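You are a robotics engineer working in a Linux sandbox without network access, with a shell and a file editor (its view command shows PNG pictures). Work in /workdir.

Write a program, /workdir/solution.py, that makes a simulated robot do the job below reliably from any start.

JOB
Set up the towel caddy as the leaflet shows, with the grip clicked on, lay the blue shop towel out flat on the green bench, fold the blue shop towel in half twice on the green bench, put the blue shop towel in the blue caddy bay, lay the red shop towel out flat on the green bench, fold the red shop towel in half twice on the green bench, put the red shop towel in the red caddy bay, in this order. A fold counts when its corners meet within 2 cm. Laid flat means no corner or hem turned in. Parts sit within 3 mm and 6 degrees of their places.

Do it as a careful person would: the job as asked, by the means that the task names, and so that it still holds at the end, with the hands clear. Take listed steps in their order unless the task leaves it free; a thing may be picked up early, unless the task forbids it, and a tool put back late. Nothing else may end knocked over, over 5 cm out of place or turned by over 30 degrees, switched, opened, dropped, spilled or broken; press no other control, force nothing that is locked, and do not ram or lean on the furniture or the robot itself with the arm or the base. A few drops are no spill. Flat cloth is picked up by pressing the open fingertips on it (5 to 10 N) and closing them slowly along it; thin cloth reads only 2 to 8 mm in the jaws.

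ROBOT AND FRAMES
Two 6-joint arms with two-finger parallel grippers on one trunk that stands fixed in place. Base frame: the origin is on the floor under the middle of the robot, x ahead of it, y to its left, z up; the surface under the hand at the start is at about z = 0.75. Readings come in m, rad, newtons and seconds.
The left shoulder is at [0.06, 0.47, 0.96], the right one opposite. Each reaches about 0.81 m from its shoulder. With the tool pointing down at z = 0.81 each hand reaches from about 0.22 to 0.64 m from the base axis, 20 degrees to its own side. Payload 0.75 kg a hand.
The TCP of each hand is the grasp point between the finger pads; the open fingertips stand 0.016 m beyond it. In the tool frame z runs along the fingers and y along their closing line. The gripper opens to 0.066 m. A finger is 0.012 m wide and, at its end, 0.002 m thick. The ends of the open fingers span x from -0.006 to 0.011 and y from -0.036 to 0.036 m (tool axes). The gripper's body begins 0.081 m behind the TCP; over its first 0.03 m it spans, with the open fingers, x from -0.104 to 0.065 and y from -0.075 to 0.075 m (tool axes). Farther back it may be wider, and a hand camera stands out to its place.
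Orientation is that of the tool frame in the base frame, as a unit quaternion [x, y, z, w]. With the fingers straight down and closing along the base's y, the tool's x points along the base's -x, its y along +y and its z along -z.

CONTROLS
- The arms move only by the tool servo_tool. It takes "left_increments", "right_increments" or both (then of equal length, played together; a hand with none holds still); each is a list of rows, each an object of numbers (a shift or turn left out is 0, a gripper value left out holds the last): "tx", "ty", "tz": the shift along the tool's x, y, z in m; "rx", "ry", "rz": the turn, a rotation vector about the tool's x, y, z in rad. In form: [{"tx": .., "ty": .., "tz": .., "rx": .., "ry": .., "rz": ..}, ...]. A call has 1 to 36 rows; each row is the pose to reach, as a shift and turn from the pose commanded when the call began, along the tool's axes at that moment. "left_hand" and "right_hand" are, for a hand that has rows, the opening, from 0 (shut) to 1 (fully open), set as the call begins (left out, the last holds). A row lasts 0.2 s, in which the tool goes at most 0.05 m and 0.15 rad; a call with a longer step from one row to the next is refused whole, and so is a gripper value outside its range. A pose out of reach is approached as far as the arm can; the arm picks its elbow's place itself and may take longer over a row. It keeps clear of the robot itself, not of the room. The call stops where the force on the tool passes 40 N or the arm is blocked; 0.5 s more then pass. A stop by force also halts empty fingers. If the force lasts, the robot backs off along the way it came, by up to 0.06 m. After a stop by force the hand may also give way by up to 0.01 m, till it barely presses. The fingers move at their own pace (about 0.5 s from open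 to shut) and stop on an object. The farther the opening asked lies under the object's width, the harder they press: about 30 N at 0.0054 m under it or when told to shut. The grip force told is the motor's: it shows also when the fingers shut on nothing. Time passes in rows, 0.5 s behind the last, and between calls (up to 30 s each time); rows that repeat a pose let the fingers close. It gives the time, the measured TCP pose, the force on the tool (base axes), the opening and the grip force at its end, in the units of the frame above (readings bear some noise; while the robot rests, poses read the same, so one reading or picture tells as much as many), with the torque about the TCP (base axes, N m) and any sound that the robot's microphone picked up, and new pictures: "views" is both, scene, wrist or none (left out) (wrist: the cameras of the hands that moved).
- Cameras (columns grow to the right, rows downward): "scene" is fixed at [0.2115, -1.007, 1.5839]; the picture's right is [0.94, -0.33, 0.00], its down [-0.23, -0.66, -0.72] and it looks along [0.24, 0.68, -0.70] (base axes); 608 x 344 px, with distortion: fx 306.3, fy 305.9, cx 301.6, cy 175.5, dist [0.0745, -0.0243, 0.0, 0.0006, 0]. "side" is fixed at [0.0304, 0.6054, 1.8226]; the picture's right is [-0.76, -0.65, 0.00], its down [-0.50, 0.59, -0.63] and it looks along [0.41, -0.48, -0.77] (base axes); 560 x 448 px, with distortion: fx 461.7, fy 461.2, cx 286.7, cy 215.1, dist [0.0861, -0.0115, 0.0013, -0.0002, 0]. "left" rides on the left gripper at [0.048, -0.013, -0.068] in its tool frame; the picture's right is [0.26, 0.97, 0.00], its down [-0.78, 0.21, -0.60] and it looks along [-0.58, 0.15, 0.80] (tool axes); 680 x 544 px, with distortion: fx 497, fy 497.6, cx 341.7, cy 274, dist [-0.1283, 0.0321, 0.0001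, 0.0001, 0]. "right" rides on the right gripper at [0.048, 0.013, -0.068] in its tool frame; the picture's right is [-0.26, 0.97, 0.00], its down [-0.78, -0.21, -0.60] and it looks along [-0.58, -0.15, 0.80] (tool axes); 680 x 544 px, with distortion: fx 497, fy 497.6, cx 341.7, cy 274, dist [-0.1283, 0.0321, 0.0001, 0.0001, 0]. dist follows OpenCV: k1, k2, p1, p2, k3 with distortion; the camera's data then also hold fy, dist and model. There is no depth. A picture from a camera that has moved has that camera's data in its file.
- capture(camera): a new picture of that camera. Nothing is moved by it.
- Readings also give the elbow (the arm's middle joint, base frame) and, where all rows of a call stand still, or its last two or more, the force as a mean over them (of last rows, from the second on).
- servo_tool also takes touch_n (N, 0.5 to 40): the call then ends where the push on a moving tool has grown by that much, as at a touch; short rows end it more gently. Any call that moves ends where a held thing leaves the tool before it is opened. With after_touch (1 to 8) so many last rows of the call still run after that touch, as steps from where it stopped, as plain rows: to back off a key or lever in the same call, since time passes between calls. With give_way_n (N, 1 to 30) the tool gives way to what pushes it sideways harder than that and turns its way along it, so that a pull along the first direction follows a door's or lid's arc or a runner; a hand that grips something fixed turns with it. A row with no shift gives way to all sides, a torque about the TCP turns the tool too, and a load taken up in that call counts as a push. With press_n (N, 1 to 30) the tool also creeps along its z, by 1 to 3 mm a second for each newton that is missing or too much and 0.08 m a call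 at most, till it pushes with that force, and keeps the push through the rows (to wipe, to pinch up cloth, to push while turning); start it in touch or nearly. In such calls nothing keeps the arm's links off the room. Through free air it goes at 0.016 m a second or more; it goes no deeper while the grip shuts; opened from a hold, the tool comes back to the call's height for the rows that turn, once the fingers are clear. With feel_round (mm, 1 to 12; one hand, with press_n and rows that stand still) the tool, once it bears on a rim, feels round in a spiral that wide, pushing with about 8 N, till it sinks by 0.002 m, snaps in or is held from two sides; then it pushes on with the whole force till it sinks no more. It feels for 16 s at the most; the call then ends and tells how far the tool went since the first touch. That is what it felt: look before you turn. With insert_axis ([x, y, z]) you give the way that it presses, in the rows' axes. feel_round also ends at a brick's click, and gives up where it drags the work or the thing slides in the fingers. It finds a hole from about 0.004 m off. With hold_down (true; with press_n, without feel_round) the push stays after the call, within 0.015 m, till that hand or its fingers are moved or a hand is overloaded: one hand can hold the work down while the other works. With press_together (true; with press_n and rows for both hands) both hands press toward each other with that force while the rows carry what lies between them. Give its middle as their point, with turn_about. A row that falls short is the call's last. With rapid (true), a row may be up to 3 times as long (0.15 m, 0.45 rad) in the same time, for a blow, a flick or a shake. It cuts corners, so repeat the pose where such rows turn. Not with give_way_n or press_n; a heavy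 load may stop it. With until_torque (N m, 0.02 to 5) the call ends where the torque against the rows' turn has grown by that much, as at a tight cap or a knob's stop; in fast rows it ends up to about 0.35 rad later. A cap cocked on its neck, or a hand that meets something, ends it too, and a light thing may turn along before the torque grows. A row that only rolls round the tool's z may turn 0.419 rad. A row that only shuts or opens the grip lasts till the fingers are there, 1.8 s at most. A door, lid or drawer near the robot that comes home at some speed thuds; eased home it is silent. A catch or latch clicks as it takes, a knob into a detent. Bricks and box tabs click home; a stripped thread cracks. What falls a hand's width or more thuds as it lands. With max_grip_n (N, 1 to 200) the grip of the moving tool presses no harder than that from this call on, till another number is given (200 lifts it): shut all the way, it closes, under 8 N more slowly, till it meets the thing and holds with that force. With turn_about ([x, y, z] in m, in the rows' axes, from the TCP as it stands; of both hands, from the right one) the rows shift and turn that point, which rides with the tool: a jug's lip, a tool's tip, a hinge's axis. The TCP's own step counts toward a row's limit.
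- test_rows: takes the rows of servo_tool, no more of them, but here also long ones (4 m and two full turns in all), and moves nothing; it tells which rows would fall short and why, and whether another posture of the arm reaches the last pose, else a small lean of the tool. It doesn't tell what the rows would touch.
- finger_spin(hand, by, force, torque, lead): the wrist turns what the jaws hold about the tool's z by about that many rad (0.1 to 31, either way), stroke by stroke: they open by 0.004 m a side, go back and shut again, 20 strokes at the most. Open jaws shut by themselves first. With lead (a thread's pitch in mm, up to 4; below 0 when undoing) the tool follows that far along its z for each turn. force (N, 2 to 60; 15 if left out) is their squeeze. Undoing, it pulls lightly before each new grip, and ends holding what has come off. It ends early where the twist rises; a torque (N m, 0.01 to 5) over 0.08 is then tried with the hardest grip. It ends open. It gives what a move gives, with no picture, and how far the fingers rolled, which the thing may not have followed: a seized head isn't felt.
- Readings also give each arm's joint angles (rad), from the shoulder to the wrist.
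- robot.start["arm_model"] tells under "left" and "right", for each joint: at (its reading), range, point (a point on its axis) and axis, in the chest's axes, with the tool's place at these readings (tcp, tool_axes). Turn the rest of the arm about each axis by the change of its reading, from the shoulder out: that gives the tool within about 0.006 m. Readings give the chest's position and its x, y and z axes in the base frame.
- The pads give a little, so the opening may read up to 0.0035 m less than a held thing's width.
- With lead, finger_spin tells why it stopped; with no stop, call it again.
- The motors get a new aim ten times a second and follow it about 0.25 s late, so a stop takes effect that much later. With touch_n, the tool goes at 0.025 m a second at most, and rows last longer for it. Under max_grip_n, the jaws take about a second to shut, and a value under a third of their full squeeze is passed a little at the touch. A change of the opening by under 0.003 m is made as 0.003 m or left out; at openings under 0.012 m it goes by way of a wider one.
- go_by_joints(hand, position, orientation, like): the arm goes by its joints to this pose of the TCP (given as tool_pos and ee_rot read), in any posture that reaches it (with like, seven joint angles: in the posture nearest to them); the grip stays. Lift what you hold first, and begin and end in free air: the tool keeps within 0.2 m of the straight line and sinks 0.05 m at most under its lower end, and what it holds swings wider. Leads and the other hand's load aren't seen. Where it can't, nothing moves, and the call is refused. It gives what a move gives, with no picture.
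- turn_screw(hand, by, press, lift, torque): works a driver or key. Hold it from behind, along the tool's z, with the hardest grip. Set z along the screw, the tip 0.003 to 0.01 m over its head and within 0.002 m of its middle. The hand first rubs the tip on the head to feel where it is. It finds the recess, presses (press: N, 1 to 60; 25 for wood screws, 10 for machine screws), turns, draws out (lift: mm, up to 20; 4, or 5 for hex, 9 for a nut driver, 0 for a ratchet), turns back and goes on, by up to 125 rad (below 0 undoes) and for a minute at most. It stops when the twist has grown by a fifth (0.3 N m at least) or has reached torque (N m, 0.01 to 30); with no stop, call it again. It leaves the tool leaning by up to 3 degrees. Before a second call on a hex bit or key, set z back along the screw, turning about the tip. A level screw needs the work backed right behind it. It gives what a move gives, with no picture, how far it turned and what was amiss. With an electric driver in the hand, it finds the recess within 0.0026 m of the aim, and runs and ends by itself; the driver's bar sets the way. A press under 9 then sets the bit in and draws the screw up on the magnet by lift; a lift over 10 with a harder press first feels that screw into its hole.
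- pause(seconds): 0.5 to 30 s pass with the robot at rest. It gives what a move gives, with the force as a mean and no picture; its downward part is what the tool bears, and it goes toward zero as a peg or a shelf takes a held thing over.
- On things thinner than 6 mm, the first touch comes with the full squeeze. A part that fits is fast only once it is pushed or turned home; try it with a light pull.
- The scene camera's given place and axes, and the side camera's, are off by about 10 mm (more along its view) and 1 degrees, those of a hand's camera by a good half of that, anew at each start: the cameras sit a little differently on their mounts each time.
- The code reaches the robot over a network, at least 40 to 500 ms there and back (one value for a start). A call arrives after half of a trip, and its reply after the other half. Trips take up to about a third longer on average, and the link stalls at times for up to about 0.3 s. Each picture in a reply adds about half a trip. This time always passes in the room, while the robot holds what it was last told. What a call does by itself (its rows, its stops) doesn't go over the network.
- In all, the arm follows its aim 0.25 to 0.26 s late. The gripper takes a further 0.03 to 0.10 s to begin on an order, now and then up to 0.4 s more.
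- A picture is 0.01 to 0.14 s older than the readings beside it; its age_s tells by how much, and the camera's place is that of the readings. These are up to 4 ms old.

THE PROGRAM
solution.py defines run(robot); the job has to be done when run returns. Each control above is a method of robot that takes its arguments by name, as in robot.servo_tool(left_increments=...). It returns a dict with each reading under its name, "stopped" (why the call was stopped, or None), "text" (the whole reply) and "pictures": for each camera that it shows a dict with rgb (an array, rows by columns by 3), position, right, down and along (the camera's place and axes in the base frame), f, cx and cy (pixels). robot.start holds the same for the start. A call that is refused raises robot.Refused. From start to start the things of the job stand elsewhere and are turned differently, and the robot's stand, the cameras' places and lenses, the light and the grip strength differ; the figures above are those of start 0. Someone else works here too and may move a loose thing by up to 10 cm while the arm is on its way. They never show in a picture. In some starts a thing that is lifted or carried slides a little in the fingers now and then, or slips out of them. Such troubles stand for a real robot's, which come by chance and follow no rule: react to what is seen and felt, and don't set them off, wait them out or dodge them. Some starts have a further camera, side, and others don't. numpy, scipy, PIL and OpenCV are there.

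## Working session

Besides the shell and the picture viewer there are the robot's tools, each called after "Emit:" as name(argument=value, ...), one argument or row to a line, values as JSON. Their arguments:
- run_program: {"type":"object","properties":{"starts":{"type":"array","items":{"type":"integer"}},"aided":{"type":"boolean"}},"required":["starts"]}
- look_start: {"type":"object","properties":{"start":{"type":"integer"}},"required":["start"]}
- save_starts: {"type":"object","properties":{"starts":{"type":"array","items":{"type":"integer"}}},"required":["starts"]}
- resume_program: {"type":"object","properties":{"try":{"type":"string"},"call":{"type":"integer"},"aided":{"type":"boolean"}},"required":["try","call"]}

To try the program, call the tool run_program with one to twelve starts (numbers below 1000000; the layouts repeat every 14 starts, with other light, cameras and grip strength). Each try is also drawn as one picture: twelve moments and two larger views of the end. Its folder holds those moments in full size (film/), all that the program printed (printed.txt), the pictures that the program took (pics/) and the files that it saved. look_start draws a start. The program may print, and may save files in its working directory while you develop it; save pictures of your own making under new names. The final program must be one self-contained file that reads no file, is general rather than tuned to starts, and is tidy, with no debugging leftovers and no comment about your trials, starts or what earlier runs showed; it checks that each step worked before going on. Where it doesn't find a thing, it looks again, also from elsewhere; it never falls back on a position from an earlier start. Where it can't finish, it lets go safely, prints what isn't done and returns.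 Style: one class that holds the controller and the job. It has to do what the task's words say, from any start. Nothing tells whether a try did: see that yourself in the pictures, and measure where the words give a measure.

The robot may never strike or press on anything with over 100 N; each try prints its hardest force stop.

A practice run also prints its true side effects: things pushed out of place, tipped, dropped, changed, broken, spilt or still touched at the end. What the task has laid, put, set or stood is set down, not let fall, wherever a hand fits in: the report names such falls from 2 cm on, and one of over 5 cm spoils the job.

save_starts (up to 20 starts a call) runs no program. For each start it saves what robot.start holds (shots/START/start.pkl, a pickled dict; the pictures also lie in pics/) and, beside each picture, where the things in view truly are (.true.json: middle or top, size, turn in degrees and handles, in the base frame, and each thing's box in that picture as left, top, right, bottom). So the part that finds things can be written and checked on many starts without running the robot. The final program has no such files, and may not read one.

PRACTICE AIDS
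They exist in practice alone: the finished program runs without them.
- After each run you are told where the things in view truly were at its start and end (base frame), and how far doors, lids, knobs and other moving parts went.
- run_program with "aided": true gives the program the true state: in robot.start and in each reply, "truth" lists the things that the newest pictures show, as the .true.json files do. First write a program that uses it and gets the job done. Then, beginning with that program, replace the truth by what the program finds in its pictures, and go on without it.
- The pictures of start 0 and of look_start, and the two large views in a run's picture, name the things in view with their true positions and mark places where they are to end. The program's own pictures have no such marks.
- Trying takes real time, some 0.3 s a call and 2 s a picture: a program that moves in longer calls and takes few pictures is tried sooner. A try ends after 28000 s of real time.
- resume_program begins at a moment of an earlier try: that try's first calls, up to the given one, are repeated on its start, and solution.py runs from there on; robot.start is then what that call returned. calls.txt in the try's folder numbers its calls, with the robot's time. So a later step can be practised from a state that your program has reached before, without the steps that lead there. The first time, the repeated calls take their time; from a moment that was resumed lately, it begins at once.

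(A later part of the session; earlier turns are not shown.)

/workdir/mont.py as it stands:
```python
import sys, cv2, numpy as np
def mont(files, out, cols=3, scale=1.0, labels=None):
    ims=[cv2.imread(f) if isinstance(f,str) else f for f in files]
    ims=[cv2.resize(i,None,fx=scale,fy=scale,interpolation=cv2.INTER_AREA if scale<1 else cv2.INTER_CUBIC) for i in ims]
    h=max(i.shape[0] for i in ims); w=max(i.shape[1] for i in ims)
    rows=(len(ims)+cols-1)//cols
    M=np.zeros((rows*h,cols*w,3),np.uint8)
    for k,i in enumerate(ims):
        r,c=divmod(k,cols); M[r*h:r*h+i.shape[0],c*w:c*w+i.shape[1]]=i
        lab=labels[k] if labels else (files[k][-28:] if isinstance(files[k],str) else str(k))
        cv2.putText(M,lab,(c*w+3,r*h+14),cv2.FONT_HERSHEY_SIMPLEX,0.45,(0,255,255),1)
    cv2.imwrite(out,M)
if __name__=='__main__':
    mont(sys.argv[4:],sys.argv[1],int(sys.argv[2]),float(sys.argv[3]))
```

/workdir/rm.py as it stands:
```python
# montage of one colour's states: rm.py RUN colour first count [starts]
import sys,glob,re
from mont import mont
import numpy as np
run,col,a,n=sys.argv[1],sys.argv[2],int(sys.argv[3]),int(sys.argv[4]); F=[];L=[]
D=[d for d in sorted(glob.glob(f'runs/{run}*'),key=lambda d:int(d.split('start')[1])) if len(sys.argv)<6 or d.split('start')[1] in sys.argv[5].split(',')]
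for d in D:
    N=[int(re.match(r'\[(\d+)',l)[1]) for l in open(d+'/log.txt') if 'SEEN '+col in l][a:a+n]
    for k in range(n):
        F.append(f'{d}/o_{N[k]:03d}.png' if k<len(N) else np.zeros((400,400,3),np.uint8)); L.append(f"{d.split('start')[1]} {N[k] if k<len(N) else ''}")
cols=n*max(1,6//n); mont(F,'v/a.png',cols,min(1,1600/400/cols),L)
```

Emit:
run_program(
  starts=[89,90,91,92,93,94,95,96,97,98,99,100],
  aided=true,
)

```text
start 89: the program ran to its end; ended at 1065 s after 721 calls; force stops 0; side effects: none; picture: runs/062_start89/film.png
truly, at the start (base frame, m): towel caddy middle [0.402, -0.376, 0.772], turned -94.0 degrees; caddy divider middle [0.591, -0.388, 0.792], turned -94.0 degrees; blue name clip middle [0.264, -0.368, 0.776], turned -94.0 degrees; red name clip middle [0.36, -0.374, 0.776], turned -94.0 degrees; divider grip middle [0.452, -0.38, 0.769], turned -94.0 degrees; blue shop towel middle [0.297, 0.231, 0.768], its own corners [[0.32, 0.31, 0.751], [0.263, 0.245, 0.751], [0.245, 0.111, 0.751], [0.38, 0.222, 0.751]], 24% lying open; green bench top [0.52, -0.05, 0.75], turned -90.0 degrees; blue caddy bay top [0.302, -0.37, 0.756], turned -94.0 degrees; red shop towel middle [0.499, 0.257, 0.767], its own corners [[0.396, 0.22, 0.752], [0.456, 0.223, 0.751], [0.594, 0.3, 0.751], [0.478, 0.359, 0.751]], 28% lying open; red caddy bay top [0.495, -0.382, 0.756], turned -94.0 degrees
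truly, at the end (base frame, m): towel caddy middle [0.401, -0.378, 0.772], turned -93.0 degrees; caddy divider middle [0.401, -0.378, 0.792], turned -93.0 degrees; blue name clip middle [0.198, -0.365, 0.785], turned -93.0 degrees; red name clip middle [0.603, -0.39, 0.785], turned -94.0 degrees; divider grip middle [0.401, -0.378, 0.829], turned -94.0 degrees; blue shop towel middle [0.299, -0.357, 0.762], its own corners [[0.229, -0.302, 0.763], [0.252, -0.279, 0.759], [0.237, -0.292, 0.766], [0.24, -0.282, 0.763]], 25% lying open; green bench top [0.52, -0.05, 0.75], turned -90.0 degrees; blue caddy bay top [0.301, -0.371, 0.756], turned -93.0 degrees; red shop towel middle [0.49, -0.377, 0.762], its own corners [[0.423, -0.312, 0.758], [0.425, -0.314, 0.76], [0.415, -0.331, 0.765], [0.425, -0.313, 0.757]], 25% lying open; red caddy bay top [0.494, -0.383, 0.756], turned -93.0 degrees; mug middle [0.39, -0.77, 0.972], turned -120.0 degrees; mug middle [0.57, -0.75, 0.972], turned -160.0 degrees

start 90: the program ran to its end; ended at 823 s after 576 calls; force stops 2, the hardest at 40 N; side effects: none; picture: runs/062_start90/film.png
truly, at the start (base frame, m): towel caddy middle [0.406, -0.4, 0.772], turned -89.0 degrees; caddy divider middle [0.596, -0.398, 0.792], turned -89.0 degrees; blue name clip middle [0.268, -0.401, 0.776], turned -89.0 degrees; red name clip middle [0.364, -0.4, 0.776], turned -89.0 degrees; divider grip middle [0.456, -0.399, 0.769], turned -89.0 degrees; blue shop towel middle [0.297, 0.231, 0.768], its own corners [[0.32, 0.31, 0.751], [0.263, 0.245, 0.751], [0.245, 0.111, 0.751], [0.38, 0.222, 0.751]], 24% lying open; green bench top [0.52, -0.05, 0.75], turned -90.0 degrees; blue caddy bay top [0.306, -0.401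, 0.756], turned -89.0 degrees; red shop towel middle [0.499, 0.257, 0.767], its own corners [[0.396, 0.22, 0.752], [0.456, 0.223, 0.751], [0.594, 0.3, 0.751], [0.478, 0.359, 0.751]], 28% lying open; red caddy bay top [0.5, -0.399, 0.756], turned -89.0 degrees; towel caddy leaflet middle [0.739, -0.416, 0.883], turned -91.0 degrees; mug middle [0.39, -0.77, 0.972], turned -120.0 degrees; mug middle [0.57, -0.75, 0.972], turned -160.0 degrees
truly, at the end (base frame, m): towel caddy middle [0.403, -0.4, 0.772], turned -90.0 degrees; caddy divider middle [0.404, -0.401, 0.792], turned -90.0 degrees; blue name clip middle [0.201, -0.401, 0.785], turned -89.0 degrees; red name clip middle [0.606, -0.398, 0.785], turned -90.0 degrees; divider grip middle [0.404, -0.401, 0.829], turned -90.0 degrees; blue shop towel middle [0.299, -0.395, 0.762], its own corners [[0.226, -0.345, 0.761], [0.232, -0.343, 0.761], [0.235, -0.342, 0.764], [0.234, -0.316, 0.763]], 26% lying open; green bench top [0.52, -0.05, 0.75], turned -90.0 degrees; blue caddy bay top [0.303, -0.401, 0.756], turned -90.0 degrees; red shop towel middle [0.403, -0.014, 0.751], its own corners [[0.269, 0.128, 0.751], [0.271, -0.14, 0.763], [0.535, -0.147, 0.766], [0.52, 0.1, 0.761]], 97% lying open; red caddy bay top [0.497, -0.399, 0.756], turned -90.0 degrees; mug middle [0.39, -0.77, 0.972], turned -120.0 degrees; mug middle [0.57, -0.75, 0.972], turned -160.0 degrees

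start 91: the program ran to its end; ended at 1115 s after 719 calls; force stops 1, the hardest at 40 N; side effects: none; picture: runs/062_start91/film.png
truly, at the start (base frame, m): towel caddy middle [0.423, -0.407, 0.772], turned -100.0 degrees; caddy divider middle [0.61, -0.44, 0.792], turned -100.0 degrees; blue name clip middle [0.287, -0.384, 0.776], turned -100.0 degrees; red name clip middle [0.381, -0.4, 0.776], turned -100.0 degrees; divider grip middle [0.472, -0.416, 0.769], turned -100.0 degrees; blue shop towel middle [0.296, 0.231, 0.768], its own corners [[0.32, 0.31, 0.751], [0.263, 0.245, 0.751], [0.245, 0.111, 0.751], [0.38, 0.222, 0.751]], 24% lying open; green bench top [0.52, -0.05, 0.75], turned -90.0 degrees; blue caddy bay top [0.324, -0.391, 0.756], turned -100.0 degrees; red shop towel middle [0.499, 0.257, 0.767], its own corners [[0.396, 0.221, 0.752], [0.456, 0.223, 0.751], [0.594, 0.3, 0.751], [0.478, 0.359, 0.751]], 28% lying open; red caddy bay top [0.515, -0.423, 0.756], turned -100.0 degrees; towel caddy leaflet middle [0.759, -0.38, 0.883], turned -90.0 degrees; mug middle [0.39, -0.77, 0.972], turned -120.0 degrees; mug middle [0.57, -0.75, 0.972], turned -160.0 degrees
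truly, at the end (base frame, m): towel caddy middle [0.421, -0.408, 0.772], turned -100.0 degrees; caddy divider middle [0.422, -0.408, 0.792], turned -100.0 degrees; blue name clip middle [0.221, -0.375, 0.785], turned -100.0 degrees; red name clip middle [0.621, -0.443, 0.785], turned -100.0 degrees; divider grip middle [0.422, -0.408, 0.829], turned -100.0 degrees; blue shop towel middle [0.322, -0.386, 0.764], its own corners [[0.27, -0.32, 0.758], [0.27, -0.307, 0.757], [0.275, -0.301, 0.759], [0.271, -0.32, 0.757]], 25% lying open; green bench top [0.52, -0.05, 0.75], turned -90.0 degrees; blue caddy bay top [0.323, -0.391, 0.756], turned -100.0 degrees; red shop towel middle [0.512, -0.421, 0.762], its own corners [[0.463, -0.338, 0.759], [0.45, -0.358, 0.757], [0.448, -0.357, 0.769], [0.455, -0.351, 0.757]], 26% lying open; red caddy bay top [0.514, -0.424, 0.756], turned -100.0 degrees; mug middle [0.39, -0.77, 0.972], turned -120.0 degrees; mug middle [0.57, -0.75, 0.972], turned -160.0 degrees

start 92: the program ran to its end; ended at 1062 s after 714 calls; force stops 1, the hardest at 40 N; side effects: none; picture: runs/062_start92/film.png
truly, at the start (base frame, m): towel caddy middle [0.422, -0.39, 0.772], turned -95.0 degrees; caddy divider middle [0.611, -0.407, 0.792], turned -95.0 degrees; blue name clip middle [0.285, -0.377, 0.776], turned -95.0 degrees; red name clip middle [0.38, -0.386, 0.776], turned -95.0 degrees; divider grip middle [0.472, -0.394, 0.769], turned -95.0 degrees; blue shop towel middle [0.297, 0.231, 0.768], its own corners [[0.32, 0.31, 0.751], [0.263, 0.245, 0.751], [0.245, 0.111, 0.751], [0.38, 0.222, 0.751]], 24% lying open; green bench top [0.52, -0.05, 0.75], turned -90.0 degrees; blue caddy bay top [0.322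, -0.381, 0.756], turned -95.0 degrees; red shop towel middle [0.499, 0.257, 0.767], its own corners [[0.396, 0.22, 0.752], [0.456, 0.223, 0.751], [0.594, 0.3, 0.751], [0.478, 0.359, 0.751]], 28% lying open; red caddy bay top [0.516, -0.398, 0.756], turned -95.0 degrees; towel caddy leaflet middle [0.759, -0.38, 0.883], turned -90.0 degrees; mug middle [0.39, -0.77, 0.972], turned -120.0 degrees; mug middle [0.57, -0.75, 0.972], turned -160.0 degrees
truly, at the end (base frame, m): towel caddy middle [0.42, -0.39, 0.772], turned -95.0 degrees; caddy divider middle [0.42, -0.39, 0.792], turned -95.0 degrees; blue name clip middle [0.218, -0.372, 0.785], turned -96.0 degrees; red name clip middle [0.621, -0.409, 0.785], turned -95.0 degrees; divider grip middle [0.42, -0.39, 0.829], turned -95.0 degrees; blue shop towel middle [0.32, -0.371, 0.762], its own corners [[0.258, -0.303, 0.759], [0.26, -0.304, 0.76], [0.255, -0.301, 0.766], [0.258, -0.303, 0.757]], 25% lying open; green bench top [0.52, -0.05, 0.75], turned -90.0 degrees; blue caddy bay top [0.32, -0.38, 0.756], turned -95.0 degrees; red shop towel middle [0.52, -0.394, 0.762], its own corners [[0.491, -0.302, 0.757], [0.471, -0.324, 0.76], [0.459, -0.328, 0.772], [0.474, -0.313, 0.759]], 27% lying open; red caddy bay top [0.513, -0.399, 0.756], turned -95.0 degrees; mug middle [0.39, -0.77, 0.972], turned -120.0 degrees; mug middle [0.57, -0.75, 0.972], turned -160.0 degrees

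start 93: the program ran to its end; ended at 178 s after 97 calls; force stops 0; side effects: none; picture: runs/062_start93/film.png
truly, at the start (base frame, m): towel caddy middle [0.417, -0.402, 0.772], turned -100.0 degrees; caddy divider middle [0.604, -0.435, 0.792], turned -100.0 degrees; blue name clip middle [0.281, -0.378, 0.776], turned -100.0 degrees; red name clip middle [0.375, -0.395, 0.776], turned -100.0 degrees; divider grip middle [0.466, -0.411, 0.769], turned -100.0 degrees; blue shop towel middle [0.297, 0.231, 0.768], its own corners [[0.32, 0.31, 0.751], [0.263, 0.245, 0.751], [0.245, 0.111, 0.751], [0.38, 0.222, 0.751]], 24% lying open; green bench top [0.52, -0.05, 0.75], turned -90.0 degrees; blue caddy bay top [0.318, -0.385, 0.756], turned -100.0 degrees; red shop towel middle [0.499, 0.257, 0.767], its own corners [[0.396, 0.22, 0.752], [0.456, 0.223, 0.751], [0.594, 0.3, 0.751], [0.478, 0.359, 0.751]], 28% lying open; red caddy bay top [0.509, -0.418, 0.756], turned -100.0 degrees; towel caddy leaflet middle [0.756, -0.386, 0.883], turned -90.0 degrees; mug middle [0.39, -0.77, 0.972], turned -120.0 degrees; mug middle [0.57, -0.75, 0.972], turned -160.0 degrees
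truly, at the end (base frame, m): towel caddy middle [0.417, -0.402, 0.772], turned -100.0 degrees; caddy divider middle [0.604, -0.435, 0.792], turned -100.0 degrees; blue name clip middle [0.281, -0.378, 0.776], turned -100.0 degrees; red name clip middle [0.375, -0.395, 0.776], turned -100.0 degrees; divider grip middle [0.466, -0.411, 0.769], turned -100.0 degrees; blue shop towel middle [0.297, 0.231, 0.768], its own corners [[0.32, 0.31, 0.751], [0.263, 0.245, 0.751], [0.245, 0.111, 0.751], [0.38, 0.222, 0.751]], 24% lying open; green bench top [0.52, -0.05, 0.75], turned -90.0 degrees; blue caddy bay top [0.318, -0.385, 0.756], turned -100.0 degrees; red shop towel middle [0.499, 0.257, 0.767], its own corners [[0.396, 0.22, 0.752], [0.456, 0.223, 0.751], [0.594, 0.3, 0.751], [0.478, 0.359, 0.751]], 28% lying open; red caddy bay top [0.509, -0.418, 0.756], turned -100.0 degrees; mug middle [0.39, -0.77, 0.972], turned -120.0 degrees; mug middle [0.57, -0.75, 0.972], turned -160.0 degrees
FAILED see log

start 94: the program ran to its end; ended at 1184 s after 678 calls; force stops 0; side effects: none; picture: runs/062_start94/film.png
truly, at the start (base frame, m): towel caddy middle [0.414, -0.405, 0.772], turned -104.0 degrees; caddy divider middle [0.599, -0.45, 0.792], turned -104.0 degrees; blue name clip middle [0.28, -0.373, 0.776], turned -104.0 degrees; red name clip middle [0.374, -0.396, 0.776], turned -104.0 degrees; divider grip middle [0.463, -0.417, 0.769], turned -104.0 degrees; blue shop towel middle [0.297, 0.231, 0.768], its own corners [[0.32, 0.31, 0.751], [0.263, 0.245, 0.751], [0.245, 0.111, 0.751], [0.38, 0.222, 0.751]], 24% lying open; green bench top [0.52, -0.05, 0.75], turned -90.0 degrees; blue caddy bay top [0.317, -0.382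, 0.756], turned -104.0 degrees; red shop towel middle [0.499, 0.257, 0.767], its own corners [[0.396, 0.22, 0.752], [0.456, 0.223, 0.751], [0.594, 0.3, 0.751], [0.478, 0.359, 0.751]], 28% lying open; red caddy bay top [0.506, -0.427, 0.756], turned -104.0 degrees; towel caddy leaflet middle [0.759, -0.38, 0.883], turned -90.0 degrees
truly, at the end (base frame, m): towel caddy middle [0.412, -0.407, 0.772], turned -103.0 degrees; caddy divider middle [0.413, -0.406, 0.792], turned -103.0 degrees; blue name clip middle [0.215, -0.359, 0.785], turned -103.0 degrees; red name clip middle [0.609, -0.455, 0.785], turned -104.0 degrees; divider grip middle [0.413, -0.406, 0.829], turned -103.0 degrees; blue shop towel middle [0.314, -0.379, 0.762], its own corners [[0.266, -0.297, 0.764], [0.263, -0.311, 0.763], [0.266, -0.308, 0.768], [0.266, -0.293, 0.763]], 26% lying open; green bench top [0.52, -0.05, 0.75], turned -90.0 degrees; blue caddy bay top [0.315, -0.383, 0.756], turned -103.0 degrees; red shop towel middle [0.502, -0.425, 0.762], its own corners [[0.457, -0.342, 0.759], [0.447, -0.356, 0.759], [0.451, -0.352, 0.765], [0.454, -0.342, 0.757]], 26% lying open; red caddy bay top [0.504, -0.429, 0.756], turned -103.0 degrees; mug middle [0.39, -0.77, 0.972], turned -120.0 degrees; mug middle [0.57, -0.75, 0.972], turned -160.0 degrees

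start 95: the program ran to its end; ended at 976 s after 587 calls; force stops 0; side effects: none; picture: runs/062_start95/film.png
truly, at the start (base frame, m): towel caddy middle [0.396, -0.402, 0.772], turned -87.0 degrees; caddy divider middle [0.586, -0.394, 0.792], turned -87.0 degrees; blue name clip middle [0.258, -0.408, 0.776], turned -87.0 degrees; red name clip middle [0.354, -0.404, 0.776], turned -87.0 degrees; divider grip middle [0.446, -0.4, 0.769], turned -87.0 degrees; blue shop towel middle [0.297, 0.231, 0.768], its own corners [[0.32, 0.31, 0.751], [0.263, 0.245, 0.751], [0.245, 0.111, 0.751], [0.38, 0.222, 0.751]], 24% lying open; green bench top [0.52, -0.05, 0.75], turned -90.0 degrees; blue caddy bay top [0.296, -0.406, 0.756], turned -87.0 degrees; red shop towel middle [0.499, 0.257, 0.767], its own corners [[0.396, 0.22, 0.752], [0.456, 0.223, 0.751], [0.594, 0.3, 0.751], [0.478, 0.359, 0.751]], 28% lying open; red caddy bay top [0.49, -0.398, 0.756], turned -87.0 degrees; towel caddy leaflet middle [0.745, -0.37, 0.883], turned -87.0 degrees
truly, at the end (base frame, m): towel caddy middle [0.396, -0.402, 0.772], turned -88.0 degrees; caddy divider middle [0.397, -0.401, 0.792], turned -88.0 degrees; blue name clip middle [0.194, -0.41, 0.785], turned -88.0 degrees; red name clip middle [0.599, -0.394, 0.785], turned -88.0 degrees; divider grip middle [0.397, -0.401, 0.829], turned -88.0 degrees; blue shop towel middle [0.295, -0.41, 0.763], its own corners [[0.226, -0.349, 0.761], [0.225, -0.35, 0.763], [0.221, -0.364, 0.765], [0.226, -0.351, 0.759]], 23% lying open; green bench top [0.52, -0.05, 0.75], turned -90.0 degrees; blue caddy bay top [0.297, -0.406, 0.756], turned -88.0 degrees; red shop towel middle [0.434, -0.057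, 0.755], its own corners [[0.496, 0.127, 0.751], [0.279, -0.013, 0.764], [0.419, -0.242, 0.758], [0.466, -0.081, 0.778]], 74% lying open; red caddy bay top [0.49, -0.398, 0.756], turned -88.0 degrees; mug middle [0.39, -0.77, 0.972], turned -120.0 degrees; mug middle [0.57, -0.75, 0.972], turned -160.0 degrees

start 96: the program ran to its end; ended at 1185 s after 700 calls; force stops 0; side effects: none; picture: runs/062_start96/film.png
truly, at the start (base frame, m): towel caddy middle [0.406, -0.404, 0.772], turned -95.0 degrees; caddy divider middle [0.595, -0.419, 0.792], turned -95.0 degrees; blue name clip middle [0.268, -0.393, 0.776], turned -95.0 degrees; red name clip middle [0.364, -0.401, 0.776], turned -95.0 degrees; divider grip middle [0.456, -0.408, 0.769], turned -95.0 degrees; blue shop towel middle [0.297, 0.231, 0.768], its own corners [[0.32, 0.31, 0.751], [0.263, 0.245, 0.751], [0.245, 0.111, 0.751], [0.38, 0.222, 0.751]], 24% lying open; green bench top [0.52, -0.05, 0.75], turned -90.0 degrees; blue caddy bay top [0.306, -0.396, 0.756], turned -95.0 degrees; red shop towel middle [0.499, 0.257, 0.767], its own corners [[0.396, 0.22, 0.752], [0.456, 0.223, 0.751], [0.594, 0.3, 0.751], [0.478, 0.359, 0.751]], 28% lying open; red caddy bay top [0.499, -0.412, 0.756], turned -95.0 degrees; towel caddy leaflet middle [0.754, -0.357, 0.883], turned -91.0 degrees; mug middle [0.39, -0.77, 0.972], turned -120.0 degrees; mug middle [0.57, -0.75, 0.972], turned -160.0 degrees
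truly, at the end (base frame, m): towel caddy middle [0.404, -0.402, 0.772], turned -95.0 degrees; caddy divider middle [0.404, -0.403, 0.792], turned -95.0 degrees; blue name clip middle [0.201, -0.383, 0.785], turned -95.0 degrees; red name clip middle [0.607, -0.42, 0.785], turned -95.0 degrees; divider grip middle [0.404, -0.403, 0.829], turned -95.0 degrees; blue shop towel middle [0.306, -0.379, 0.761], its own corners [[0.249, -0.305, 0.759], [0.249, -0.304, 0.76], [0.247, -0.312, 0.768], [0.25, -0.306, 0.757]], 25% lying open; green bench top [0.52, -0.05, 0.75], turned -90.0 degrees; blue caddy bay top [0.304, -0.393, 0.756], turned -95.0 degrees; red shop towel middle [0.495, -0.41, 0.762], its own corners [[0.439, -0.336, 0.76], [0.43, -0.351, 0.757], [0.429, -0.349, 0.766], [0.449, -0.327, 0.76]], 26% lying open; red caddy bay top [0.497, -0.411, 0.756], turned -95.0 degrees; mug middle [0.39, -0.77, 0.972], turned -120.0 degrees; mug middle [0.57, -0.75, 0.972], turned -160.0 degrees

start 97: the program ran to its end; ended at 1098 s after 730 calls; force stops 2, the hardest at 40 N; side effects: none; picture: runs/062_start97/film.png
truly, at the start (base frame, m): towel caddy middle [0.405, -0.38, 0.772], turned -97.0 degrees; caddy divider middle [0.594, -0.403, 0.792], turned -97.0 degrees; blue name clip middle [0.268, -0.363, 0.776], turned -97.0 degrees; red name clip middle [0.363, -0.374, 0.776], turned -97.0 degrees; divider grip middle [0.455, -0.386, 0.769], turned -97.0 degrees; blue shop towel middle [0.297, 0.231, 0.768], its own corners [[0.32, 0.31, 0.751], [0.263, 0.245, 0.751], [0.245, 0.111, 0.751], [0.38, 0.222, 0.751]], 24% lying open; green bench top [0.52, -0.05, 0.75], turned -90.0 degrees; blue caddy bay top [0.306, -0.367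, 0.756], turned -97.0 degrees; red shop towel middle [0.499, 0.257, 0.767], its own corners [[0.396, 0.22, 0.752], [0.456, 0.223, 0.751], [0.594, 0.3, 0.751], [0.478, 0.359, 0.751]], 28% lying open; red caddy bay top [0.498, -0.391, 0.756], turned -97.0 degrees
truly, at the end (base frame, m): towel caddy middle [0.401, -0.378, 0.772], turned -98.0 degrees; caddy divider middle [0.401, -0.379, 0.792], turned -98.0 degrees; blue name clip middle [0.199, -0.352, 0.785], turned -98.0 degrees; red name clip middle [0.602, -0.405, 0.785], turned -97.0 degrees; divider grip middle [0.401, -0.379, 0.829], turned -98.0 degrees; blue shop towel middle [0.306, -0.354, 0.762], its own corners [[0.239, -0.287, 0.759], [0.239, -0.29, 0.76], [0.23, -0.296, 0.765], [0.24, -0.297, 0.757]], 24% lying open; green bench top [0.52, -0.05, 0.75], turned -90.0 degrees; blue caddy bay top [0.302, -0.365, 0.756], turned -98.0 degrees; red shop towel middle [0.495, -0.385, 0.762], its own corners [[0.437, -0.311, 0.759], [0.442, -0.311, 0.76], [0.433, -0.323, 0.761], [0.437, -0.312, 0.757]], 25% lying open; red caddy bay top [0.494, -0.39, 0.756], turned -98.0 degrees; mug middle [0.39, -0.77, 0.972], turned -120.0 degrees; mug middle [0.57, -0.75, 0.972], turned -160.0 degrees

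start 98: the program ran to its end; ended at 1096 s after 696 calls; force stops 1, the hardest at 40 N; side effects: none; picture: runs/062_start98/film.png
truly, at the start (base frame, m): towel caddy middle [0.418, -0.388, 0.772], turned -86.0 degrees; caddy divider middle [0.607, -0.373, 0.792], turned -86.0 degrees; blue name clip middle [0.28, -0.398, 0.776], turned -86.0 degrees; red name clip middle [0.376, -0.391, 0.776], turned -86.0 degrees; divider grip middle [0.467, -0.384, 0.769], turned -86.0 degrees; blue shop towel middle [0.296, 0.231, 0.768], its own corners [[0.32, 0.31, 0.751], [0.263, 0.245, 0.751], [0.245, 0.111, 0.751], [0.38, 0.222, 0.751]], 24% lying open; green bench top [0.52, -0.05, 0.75], turned -90.0 degrees; blue caddy bay top [0.318, -0.395, 0.756], turned -86.0 degrees; red shop towel middle [0.499, 0.257, 0.767], its own corners [[0.396, 0.221, 0.752], [0.456, 0.223, 0.751], [0.594, 0.3, 0.751], [0.478, 0.359, 0.751]], 28% lying open; red caddy bay top [0.511, -0.381, 0.756], turned -86.0 degrees; towel caddy leaflet middle [0.759, -0.38, 0.883], turned -90.0 degrees; mug middle [0.39, -0.77, 0.972], turned -120.0 degrees
truly, at the end (base frame, m): towel caddy middle [0.414, -0.388, 0.772], turned -86.0 degrees; caddy divider middle [0.415, -0.389, 0.792], turned -86.0 degrees; blue name clip middle [0.211, -0.403, 0.785], turned -85.0 degrees; red name clip middle [0.616, -0.372, 0.785], turned -86.0 degrees; divider grip middle [0.415, -0.389, 0.829], turned -86.0 degrees; blue shop towel middle [0.31, -0.387, 0.761], its own corners [[0.226, -0.337, 0.76], [0.232, -0.34, 0.761], [0.234, -0.341, 0.768], [0.229, -0.342, 0.758]], 26% lying open; green bench top [0.52, -0.05, 0.75], turned -90.0 degrees; blue caddy bay top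 [0.315, -0.396, 0.756], turned -86.0 degrees; red shop towel middle [0.503, -0.375, 0.762], its own corners [[0.431, -0.315, 0.758], [0.435, -0.313, 0.76], [0.437, -0.314, 0.773], [0.432, -0.317, 0.757]], 24% lying open; red caddy bay top [0.508, -0.381, 0.756], turned -86.0 degrees; mug middle [0.39, -0.77, 0.972], turned -120.0 degrees; mug middle [0.57, -0.75, 0.972], turned -160.0 degrees

start 99: the program ran to its end; ended at 960 s after 623 calls; force stops 2, the hardest at 60 N; side effects: none; picture: runs/062_start99/film.png
truly, at the start (base frame, m): towel caddy middle [0.417, -0.382, 0.772], turned -82.0 degrees; caddy divider middle [0.605, -0.355, 0.792], turned -82.0 degrees; blue name clip middle [0.28, -0.401, 0.776], turned -82.0 degrees; red name clip middle [0.375, -0.388, 0.776], turned -82.0 degrees; divider grip middle [0.466, -0.375, 0.769], turned -82.0 degrees; blue shop towel middle [0.297, 0.231, 0.768], its own corners [[0.32, 0.31, 0.751], [0.263, 0.245, 0.751], [0.245, 0.111, 0.751], [0.38, 0.222, 0.751]], 24% lying open; green bench top [0.52, -0.05, 0.75], turned -90.0 degrees; blue caddy bay top [0.318, -0.396, 0.756], turned -82.0 degrees; red shop towel middle [0.499, 0.257, 0.767], its own corners [[0.396, 0.22, 0.752], [0.456, 0.223, 0.751], [0.594, 0.3, 0.751], [0.478, 0.359, 0.751]], 28% lying open; red caddy bay top [0.51, -0.369, 0.756], turned -82.0 degrees
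truly, at the end (base frame, m): towel caddy middle [0.416, -0.384, 0.772], turned -81.0 degrees; caddy divider middle [0.417, -0.384, 0.792], turned -81.0 degrees; blue name clip middle [0.215, -0.415, 0.785], turned -81.0 degrees; red name clip middle [0.617, -0.354, 0.785], turned -81.0 degrees; divider grip middle [0.417, -0.384, 0.829], turned -81.0 degrees; blue shop towel middle [0.319, -0.401, 0.763], its own corners [[0.243, -0.349, 0.758], [0.246, -0.348, 0.76], [0.247, -0.346, 0.767], [0.245, -0.35, 0.757]], 24% lying open; green bench top [0.52, -0.05, 0.75], turned -90.0 degrees; blue caddy bay top [0.318, -0.399, 0.756], turned -81.0 degrees; red shop towel middle [0.396, -0.007, 0.751], its own corners [[0.26, 0.13, 0.751], [0.265, -0.137, 0.763], [0.535, -0.144, 0.758], [0.514, 0.113, 0.774]], 100% lying open; red caddy bay top [0.509, -0.37, 0.756], turned -81.0 degrees; mug middle [0.39, -0.77, 0.972], turned -120.0 degrees; mug middle [0.57, -0.75, 0.972], turned -160.0 degrees

start 100: the program ran to its end; ended at 1077 s after 706 calls; force stops 0; side effects: none; picture: runs/062_start100/film.png
truly, at the start (base frame, m): towel caddy middle [0.427, -0.388, 0.772], turned -96.0 degrees; caddy divider middle [0.616, -0.408, 0.792], turned -96.0 degrees; blue name clip middle [0.29, -0.374, 0.776], turned -96.0 degrees; red name clip middle [0.385, -0.384, 0.776], turned -96.0 degrees; divider grip middle [0.477, -0.393, 0.769], turned -96.0 degrees; blue shop towel middle [0.297, 0.231, 0.768], its own corners [[0.32, 0.31, 0.751], [0.263, 0.245, 0.751], [0.245, 0.111, 0.751], [0.38, 0.222, 0.751]], 24% lying open; blue caddy bay top [0.328, -0.378, 0.756], turned -96.0 degrees; red shop towel middle [0.499, 0.257, 0.767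], its own corners [[0.396, 0.22, 0.752], [0.456, 0.223, 0.751], [0.594, 0.3, 0.751], [0.478, 0.359, 0.751]], 28% lying open; red caddy bay top [0.52, -0.398, 0.756], turned -96.0 degrees; towel caddy leaflet middle [0.759, -0.38, 0.883], turned -90.0 degrees
truly, at the end (base frame, m): towel caddy middle [0.424, -0.384, 0.772], turned -97.0 degrees; caddy divider middle [0.424, -0.385, 0.792], turned -97.0 degrees; blue name clip middle [0.222, -0.358, 0.785], turned -98.0 degrees; red name clip middle [0.625, -0.409, 0.785], turned -97.0 degrees; divider grip middle [0.424, -0.385, 0.829], turned -97.0 degrees; blue shop towel middle [0.326, -0.371, 0.764], its own corners [[0.255, -0.313, 0.757], [0.263, -0.304, 0.758], [0.264, -0.302, 0.767], [0.271, -0.304, 0.758]], 24% lying open; green bench top [0.52, -0.05, 0.75], turned -90.0 degrees; blue caddy bay top [0.324, -0.371, 0.756], turned -97.0 degrees; red shop towel middle [0.516, -0.392, 0.762], its own corners [[0.461, -0.31, 0.758], [0.464, -0.323, 0.76], [0.465, -0.323, 0.772], [0.46, -0.315, 0.757]], 26% lying open; red caddy bay top [0.517, -0.395, 0.756], turned -97.0 degrees; mug middle [0.39, -0.77, 0.972], turned -120.0 degrees; mug middle [0.57, -0.75, 0.972], turned -160.0 degrees
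```

```bash
cd /workdir && python3 an5.py 062 over | cut -c1-400
```

```text
== 062_start100 over=0.003
 bN:.23 b0:.91 b0:.98 |F1 hang[-4,0] gap[3,8] z8 [26,22]>1 b1 |F2 hang[9,2,5] x[-14,7,7] y[-3,9,7] z[1,2,1,10] MAX 25 [33,44]>2 b2 bay18 bay18
 rN:.27 r0:.97 r0:.98 !jammed |F1 hang[-1,1] gap[3,9] z10 [22,26]>1 r1 |F2 hang[-11,-12,-7] x[15,8,12] y[2,5,6] z[1,1,4,14] MAX 19 [33,37]>2 r2 bay20 bay20
== 062_start89 over=0.007
 bN:.23 b0:.94 b0:.98 |F1 hang[-4,1] gap[6,6] z6 [19,25]>1 b1 |F2 hang[-11,-2,0] x[20,4,6] y[20,0,2] z[4,1,6,10] MAX 28 [32,46]>2 b2 bay33 bay33
 rN:.27 r0:.95 r0:.98 |F1 hang[0,4] gap[4,6] z7 [25,21]>1 r1 |F2 hang[-3,0,27] x[2,3,-10] y[-1,2,-6] z[1,2,4,14] MAX 18 [42,37]>2 r2 bay23 bay22
== 062_start90 over=0.003
 bN:.23 !40 N !40 N bN:.26 !40 N b0:.94 b0:.99 |F1 hang[-2,-2] gap[4,3] z3 [27,19]>1 b1 !jammed |F2 hang[-2,-1,0] x[5,4,6] y[-1,4,5] z[1,3,4,7] MAX 10 [34,42]>2 b2 bay30 bay30
 rN:.27 rN:.97 rN:.97 rN:.97 !FAILED
== 062_start91 over=0.007
 !40 N bN:.23 b0:.92 b0:.99 |F1 hang[0,-1] gap[12,3] z12 [25,25]>1 b1 |F2 hang[-2,-6,-5] x[4,23,28] y[2,4,6] z[1,2,1,1] MAX 29 [34,39]>2 b2 bay16 bay20
 rN:.27 r0:.98 r0:.0 |F1 hang[0,2] gap[5,10] z11 [28,22]>1 r1 |F2 hang[-17,0,1] x[24,10,11] y[17,5,3] z[2,1,1,15] MAX 29 [31,39]>2 r2 bay26 bay26
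== 062_start92 over=0.003
 bN:.23 !40 N b0:.94 b0:.96 |F1 hang[-2,2] gap[2,11] z6 [19,19]>1 b1 |F2 hang[-2,-5,-3] x[7,8,14] y[3,4,1] z[1,2,3,9] MAX 16 [35,35]>2 b2 bay10 bay10
 rN:.27 r0:.97 r0:.98 |F1 hang[-1,0] gap[6,14] z13 [26,26]>1 r1 |F2 hang[-27,-1,5] x[28,4,2] y[22,6,1] z[1,1,1,16] MAX 37 [35,37]>2 r2 bay48 bay44
== 062_start93 over=0.007
 !Traceback
== 062_start94 over=0.003
 bN:.23 b0:.92 b0:.98 |F1 hang[-3,0] gap[4,7] z8 [24,24]>1 b1 |F2 hang[-11,-12,-10] x[11,5,12] y[3,2,4] z[1,3,4,11] MAX 16 [33,42]>2 b2 bay18 bay18
 rN:.27 r0:.97 r0:.99 |F1 hang[-3,-4] gap[16,8] z15 [27,18]>1 r1 |F2 hang[-21,-1,-1] x[16,-1,2] y[12,-1,0] z[1,1,3,8] MAX 21 [33,39]>2 r2 bay17 bay17
== 062_start95 over=0.007
 bN:.23 bN:.26 b0:.92 b0:.98 |F1 hang[-3,0] gap[5,4] z4 [26,20]>1 b1 |F2 hang[-6,0,11] x[8,8,-7] y[2,0,-7] z[2,3,5,8] MAX 18 [32,41]>2 b2 !left the tool !left the tool bay21 bay16
 rN:.27 rN:.37 rN:.76 rN:.71 !FAILED
== 062_start96 over=0.003
 bN:.23 b0:.94 b0:.98 |F1 hang[-3,1] gap[2,7] z8 [27,27]>1 b1 |F2 hang[-1,-1,-1] x[-1,14,15] y[-2,2,1] z[1,2,1,9] MAX 18 [32,45]>2 b2 bay14 bay13
 rN:.27 r0:.97 r0:.99 |F1 hang[-2,2] gap[9,6] z9 [20,25]>1 r1 |F2 hang[-16,3,3] x[25,9,10] y[17,5,4] z[2,1,2,11] MAX 30 [32,40]>2 r2 bay32 bay31
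== 062_start97 over=0.007
 !40 N !40 N !40 N bN:.23 !40 N b0:.91 b0:.98 |F1 hang[-5,1] gap[5,6] z6 [23,18]>1 b1 |F2 hang[-8,-2,-3] x[17,20,25] y[3,7,10] z[3,1,1,6] MAX 27 [31,36]>2 b2 bay25 bay14
 rN:.27 r0:.97 r0:.99 |F1 hang[-1,2] gap[5,4] z5 [26,26]>1 r1 |F2 hang[-3,-5,0] x[4,9,10] y[0,10,9] z[1,2,3,7] MAX 15 [31,39]>2 r2 r2 bay14 bay15
== 062_start98 over=0.003
 bN:.23 !40 N b0:.92 b0:.99 |F1 hang[-3,1] gap[6,6] z6 [20,22]>1 b1 |F2 hang[-7,-10,-10] x[13,16,24] y[1,8,13] z[2,2,2,8] MAX 28 [34,36]>2 b2 bay13 bay12
 rN:.27 r0:.97 r0:.99 |F1 hang[0,1] gap[3,8] z9 [25,25]>1 r1 |F2 hang[-10,-15,-13] x[15,14,21] y[3,6,9] z[2,1,3,14] MAX 26 [36,42]>2 r2 bay17 bay17
== 062_start99 over=0.007
 bN:.23 b0:.93 b0:.98 |F1 hang[-2,0] gap[8,6] z9 [25,25]>1 b1 |F2 hang[-1,-3,0] x[4,4,8] y[-1,2,5] z[1,2,4,11] MAX 14 [38,43]>2 b2 bay12 bay11
 rN:.27 rN:.97 rN:.99 rN:.98 !FAILED
```

```bash
cd /workdir && tail -32 runs/062_start93/log.txt | cut -c1-230; python3 an6.py 062 | cut -c1-220; for d in runs/062_*; do echo $(basename $d) $(grep -E "skew|sheared" $d/log.txt | sed 's/^\[[^]]*\] //; s/skew //; s/sheared \([^ ]*\) \([^ ]*\) \(.*\)/(\2,\3)/' | tr '\n' ' '); done
```

```text
[0 0s] TUNE {'bites': [0.04, 0.066], 'insets': [0.02, 0.02], 'way': 1, 'lean': 1.0, 'shift': 0.0, 'scoop': 0.054, 'tilt': 0.05, 'force': 4, 'release': 0.6, 'steps': 12, 'passes': 2, 'redo': False, 'until': 3, 'edge': 0.005, 'inset
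[33 61s] calibration 15 [302, 160, 191, 187, 187, 145, 192, 209, 244, 174, 289, 236, 164] 12 [1.5, 1.1, 1.6, 1.6, 1.5, 0.942, 0.883, 1.5, 1.2, 6.7, 1.5, 1.2, 2.4]
[65 118s] calibration 15 [291, 174, 195, 188, 186, 153, 189, 211, 244, 170, 283, 233, 169] 11 [1.1, 0.812, 1.3, 0.854, 1.4, 0.856, 0.564, 1.4, 1.3, 7.6, 1.5, 1.0, 2.7]
[97 178s] calibration 15 [290, 167, 198, 188, 186, 153, 192, 211, 244, 167, 276, 231, 171] 12 [1.5, 0.912, 1.4, 0.669, 1.7, 1.2, 0.579, 1.5, 1.4, 7.6, 1.2, 0.854, 2.8]
Traceback (most recent call last):
  File "/workdir/devrun.py", line 69, in run
    try: f(robot)
         ~^^^^^^^
  File "solution.py", line 8, in run
    s.log('TUNE',vars(TUNE)); s.calibrate(); s.save('cal')
                              ~~~~~~~~~~~^^
  File "/workdir/job.py", line 766, in calibrate
    raise JobError("the hands could not be calibrated")
job.JobError: the hands could not be calibrated
100 z [3,1,1,8] top-bot before turn [-1,-2] strip x-mid [140,141,-134,-136] y [6,4,-6,-4] drawn in [-27,-20,30,31] plumb z [38,29,31,34] end [14,21,21] [3,12,10]
100 z [3,1,1,10] top-bot before turn [-2,0] strip x-mid [140,143,-132,-132] y [9,7,-8,-7] drawn in [-27,-28,30,29] plumb z [45,34,33,38] end [15,8,12] [2,5,6]
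89 z [3,1,1,6] top-bot before turn [3,3] strip x-mid [144,142,-133,-130] y [10,5,-7,-8] drawn in [-27,-26,31,31] plumb z [32,30,21,32] end [4,20,6] [0,20,2]
89 z [5,1,1,7] top-bot before turn [2,-1] strip x-mid [143,142,-129,-131] y [6,6,-8,-6] drawn in [-25,-25,32,49] plumb z [30,27,30,57] end [2,3,-10] [-1,2,-6]
90 z [3,1,1,2] top-bot before turn [-1,-2] strip x-mid [133,135,-140,-142] y [6,3,-5,-3] drawn in [-28,-29,32,32] plumb z [34,32,33,34] end [5,4,6] [-1,4,5]
91 z [12,1,1,3] top-bot before turn [-4,-3] strip x-mid [132,136,-140,-142] y [0,5,-2,-2] drawn in [-36,-35,30,29] plumb z [34,32,28,29] end [4,23,28] [2,4,6]
91 z [5,1,1,10] top-bot before turn [-1,-2] strip x-mid [136,137,-136,-138] y [4,8,-6,-6] drawn in [-29,-28,30,30] plumb z [32,15,32,33] end [24,10,11] [17,5,3]
92 z [2,1,1,7] top-bot before turn [0,-2] strip x-mid [143,143,-131,-132] y [4,7,-1,-10] drawn in [-27,-28,30,30] plumb z [34,32,29,31] end [7,8,14] [3,4,1]
92 z [3,1,1,13] top-bot before turn [-5,-6] strip x-mid [143,147,-124,-130] y [5,9,-9,-6] drawn in [-27,-17,25,30] plumb z [32,5,31,37] end [28,4,2] [22,6,1]
94 z [3,1,1,8] top-bot before turn [0,0] strip x-mid [139,140,-134,-135] y [8,4,-8,-6] drawn in [-32,-33,29,28] plumb z [43,32,31,33] end [11,5,12] [3,2,4]
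94 z [15,1,1,4] top-bot before turn [-6,-5] strip x-mid [137,144,-131,-136] y [6,8,-9,-4] drawn in [-26,-22,31,32] plumb z [36,15,35,35] end [16,-1,2] [12,-1,0]
95 z [3,1,1,4] top-bot before turn [1,0] strip x-mid [140,139,-135,-136] y [10,6,-8,-6] drawn in [-28,-27,29,31] plumb z [34,28,34,45] end [8,8,-7] [2,0,-7]
96 z [3,1,1,8] top-bot before turn [-2,-1] strip x-mid [139,141,-135,-136] y [8,9,-8,-8] drawn in [-25,-25,34,33] plumb z [31,30,30,30] end [-1,14,15] [-2,2,1]
96 z [9,1,1,6] top-bot before turn [-3,-1] strip x-mid [138,140,-135,-136] y [6,4,-6,-4] drawn in [-28,-28,30,30] plumb z [29,13,32,32] end [25,9,10] [17,5,4]
97 z [3,1,1,6] top-bot before turn [-1,-2] strip x-mid [142,143,-131,-133] y [15,10,-13,-11] drawn in [-26,-22,35,32] plumb z [38,30,36,35] end [17,20,25] [3,7,10]
97 z [6,1,1,3] top-bot before turn [1,-1] strip x-mid [140,140,-132,-134] y [6,4,-6,-4] drawn in [-27,-28,30,32] plumb z [35,32,30,35] end [4,9,10] [0,10,9]
98 z [4,1,1,6] top-bot before turn [-1,-2] strip x-mid [142,143,-132,-134] y [12,7,-11,-8] drawn in [-30,-29,33,32] plumb z [43,36,33,33] end [13,16,24] [1,8,13]
98 z [3,1,1,9] top-bot before turn [-1,-1] strip x-mid [140,141,-132,-133] y [8,6,-8,-6] drawn in [-32,-32,29,29] plumb z [47,37,32,34] end [15,14,21] [3,6,9]
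99 z [9,1,1,7] top-bot before turn [-1,0] strip x-mid [134,136,-140,-140] y [8,6,-8,-6] drawn in [-35,-35,30,30] plumb z [35,34,32,35] end [4,4,8] [-1,2,5]
062_start100 -13.8 -11.9 (7.5,5.8) -5.7 (6.0,4.0) -0.568 -0.948 0.344 0.344 0.344
062_start89 -12.8 -6.7 (10.5,6.4) 1.2 (7.5,3.8) 4.9 -4.1 1.4 (9.0,4.7) 6.5 6.5
062_start90 -12.2 -8.4 (10.5,6.5) 1.5 1.5
062_start91 -8.5 -9.9 (10.5,6.9) -4.1 (7.5,5.8) 1.9 -1.2 -1.6 (6.0,4.5) 3.2 (4.5,2.6) 3.8
062_start92 -8.7 -4.6 (6.0,3.3) -2.4 (4.5,2.4) -1.9 -2.1 -2.4 (4.5,2.7) 0.0833 0.0833
062_start93
062_start94 -10.3 -11.4 (9.0,7.3) -4.4 (6.0,5.4) 2.4 -5.8 -4.4 (6.0,4.3) 0.41 0.41
062_start95 -15.9 -10.8 (10.5,7.3) -2.2 (9.0,5.2) 3.7
062_start96 -10.7 -14.2 (13.5,10.0) 0.544 0.544 -3.5 -6.0 (6.0,4.2) -1.7 (6.0,2.4) -0.372
062_start97 -15.8 -9.3 (7.5,6.9) -3.6 (6.0,4.5) -0.899 -1.2 -0.184 (6.0,4.1) 4.7 4.7
062_start98 -11.5 -9.4 (7.5,5.2) -3.7 (6.0,3.8) -0.687 -3.3 -0.0331 (4.5,1.9) 2.1 2.1
062_start99 -14.0 -8.1 (9.0,8.2) 3.4 (4.5,2.3) 4.0
```

```bash
cd /workdir && python3 rm.py 062 red 2 6 90,95,99 && grep -E "SEEN red" runs/062_start90/log.txt runs/062_start99/log.txt | tail -20 | cut -c18-250
```

```text
log.txt:[438 625s] SEEN red area 0.272 sides [159, 158, 119, 129] blur [3.0, 9.1, 8.0, 0.1] doubt [0.2, 1.1, 1.3, 1.4, 1.5] TRUE [[[396, 220, 2], [456, 223, 1], [594, 300, 1], [478, 359, 1]], 0.28, 0.797, 'maxd', 214]
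log.txt:[452 643s] SEEN red area 0.32 sides [212, 155, 114, 138] blur [3.1, 10.8, 10.0, 0.6] doubt [0.3, 1.1, 1.2, 1.4, 2.5] TRUE [[[404, 212, 3], [458, 227, 1], [589, 320, 1], [486, 411, 1]], 0.32, 0.8, 'maxd', 215]
log.txt:[470 671s] SEEN red area 0.335 sides [206, 130, 147, 157] blur [3.9, 7.5, 2.5, 2.9] doubt [0.2, 0.6, 1.0, 1.5, 3.0] TRUE [[[273, 31, 1], [308, 2, 1], [502, -71, 5], [477, 82, 1]], 0.34, 0.791, 'maxd', 251]
log.txt:[488 695s] SEEN red area 0.367 sides [211, 165, 119, 181] blur [4.0, 7.4, 1.3, 1.1] doubt [0.3, 1.1, 1.9, 2.3, 2.7] TRUE [[[209, 40, 1], [242, 7, 1], [418, -120, 10], [425, 57, 1]], 0.38, 0.793, 'maxd', 263]
log.txt:[506 718s] SEEN red area 0.372 sides [214, 125, 156, 177] blur [4.0, 7.3, 2.6, 1.2] doubt [0.4, 1.1, 2.0, 2.4, 2.7] TRUE [[[200, 44, 1], [235, 13, 1], [416, -111, 10], [423, 58, 1]], 0.38, 0.789, 'maxd', 266]
log.txt:[539 768s] SEEN red area 0.978 sides [271, 266, 269, 253] blur [0.8, 0.6, 1.2, 0.0] doubt [0.5, 1.5, 1.8, 2.3, 2.7] TRUE [[[276, 132, 1], [277, -136, 13], [541, -144, 16], [526, 104, 11]], 0.98, 0.766, 'maxd', 383]
log.txt:[557 794s] SEEN red area 0.974 sides [272, 268, 267, 252] blur [1.1, 0.5, 1.2, 0.1] doubt [0.6, 1.7, 2.0, 2.2, 2.4] TRUE [[[270, 128, 1], [270, -141, 12], [535, -149, 15], [520, 98, 11]], 0.97, 0.765, 'maxd', 384]
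log.txt:[575 820s] SEEN red area 0.974 sides [271, 266, 268, 253] blur [0.7, 0.5, 1.2, 0.1] doubt [0.2, 1.7, 2.0, 2.5, 2.7] TRUE [[[269, 128, 1], [271, -140, 13], [535, -147, 16], [520, 100, 11]], 0.97, 0.766, 'maxd', 383]
log.txt:[497 760s] SEEN red area 0.272 sides [158, 156, 123, 128] blur [2.8, 9.7, 8.0, 0.1] doubt [0.3, 1.2, 1.2, 1.2, 1.5] TRUE [[[396, 220, 2], [456, 223, 1], [594, 300, 1], [478, 359, 1]], 0.28, 0.797, 'maxd', 214]
log.txt:[511 780s] SEEN red area 0.321 sides [211, 152, 117, 137] blur [2.6, 10.3, 10.0, 0.9] doubt [0.4, 0.7, 1.0, 1.0, 2.4] TRUE [[[403, 212, 2], [458, 225, 1], [589, 318, 1], [488, 409, 1]], 0.32, 0.799, 'maxd', 215]
log.txt:[529 810s] SEEN red area 0.37 sides [214, 136, 141, 185] blur [3.3, 7.3, 1.6, 0.9] doubt [0.3, 0.5, 1.5, 1.5, 1.9] TRUE [[[260, 25, 1], [298, 6, 1], [493, -94, 9], [469, 88, 1]], 0.38, 0.787, 'maxd', 262]
log.txt:[547 836s] SEEN red area 0.372 sides [216, 120, 159, 180] blur [3.4, 6.9, 2.2, 0.8] doubt [0.1, 0.9, 1.2, 1.4, 2.1] TRUE [[[204, 38, 1], [241, 17, 1], [430, -99, 8], [422, 79, 1]], 0.38, 0.787, 'maxd', 264]
log.txt:[579 888s] SEEN red area 0.975 sides [264, 272, 271, 256] blur [0.2, 0.7, 1.4, 0.3] doubt [0.2, 0.3, 2.6, 2.9, 3.2] TRUE [[[285, 153, 1], [278, -113, 13], [546, -135, 9], [538, 119, 24]], 0.97, 0.774, 'maxd', 389]
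log.txt:[604 929s] SEEN red area 0.99 sides [276, 266, 271, 251] blur [0.2, 0.5, 1.0, 0.6] doubt [0.4, 0.9, 1.8, 2.7, 3.1] TRUE [[[244, 122, 1], [247, -145, 14], [515, -154, 8], [496, 103, 24]], 0.99, 0.774, 'maxd', 387]
log.txt:[622 957s] SEEN red area 0.989 sides [273, 267, 271, 252] blur [0.2, 0.2, 1.2, 0.3] doubt [0.6, 0.6, 2.0, 2.8, 3.4] TRUE [[[260, 130, 1], [265, -137, 13], [535, -144, 8], [514, 113, 24]], 1.0, 0.774, 'maxd', 388]
```

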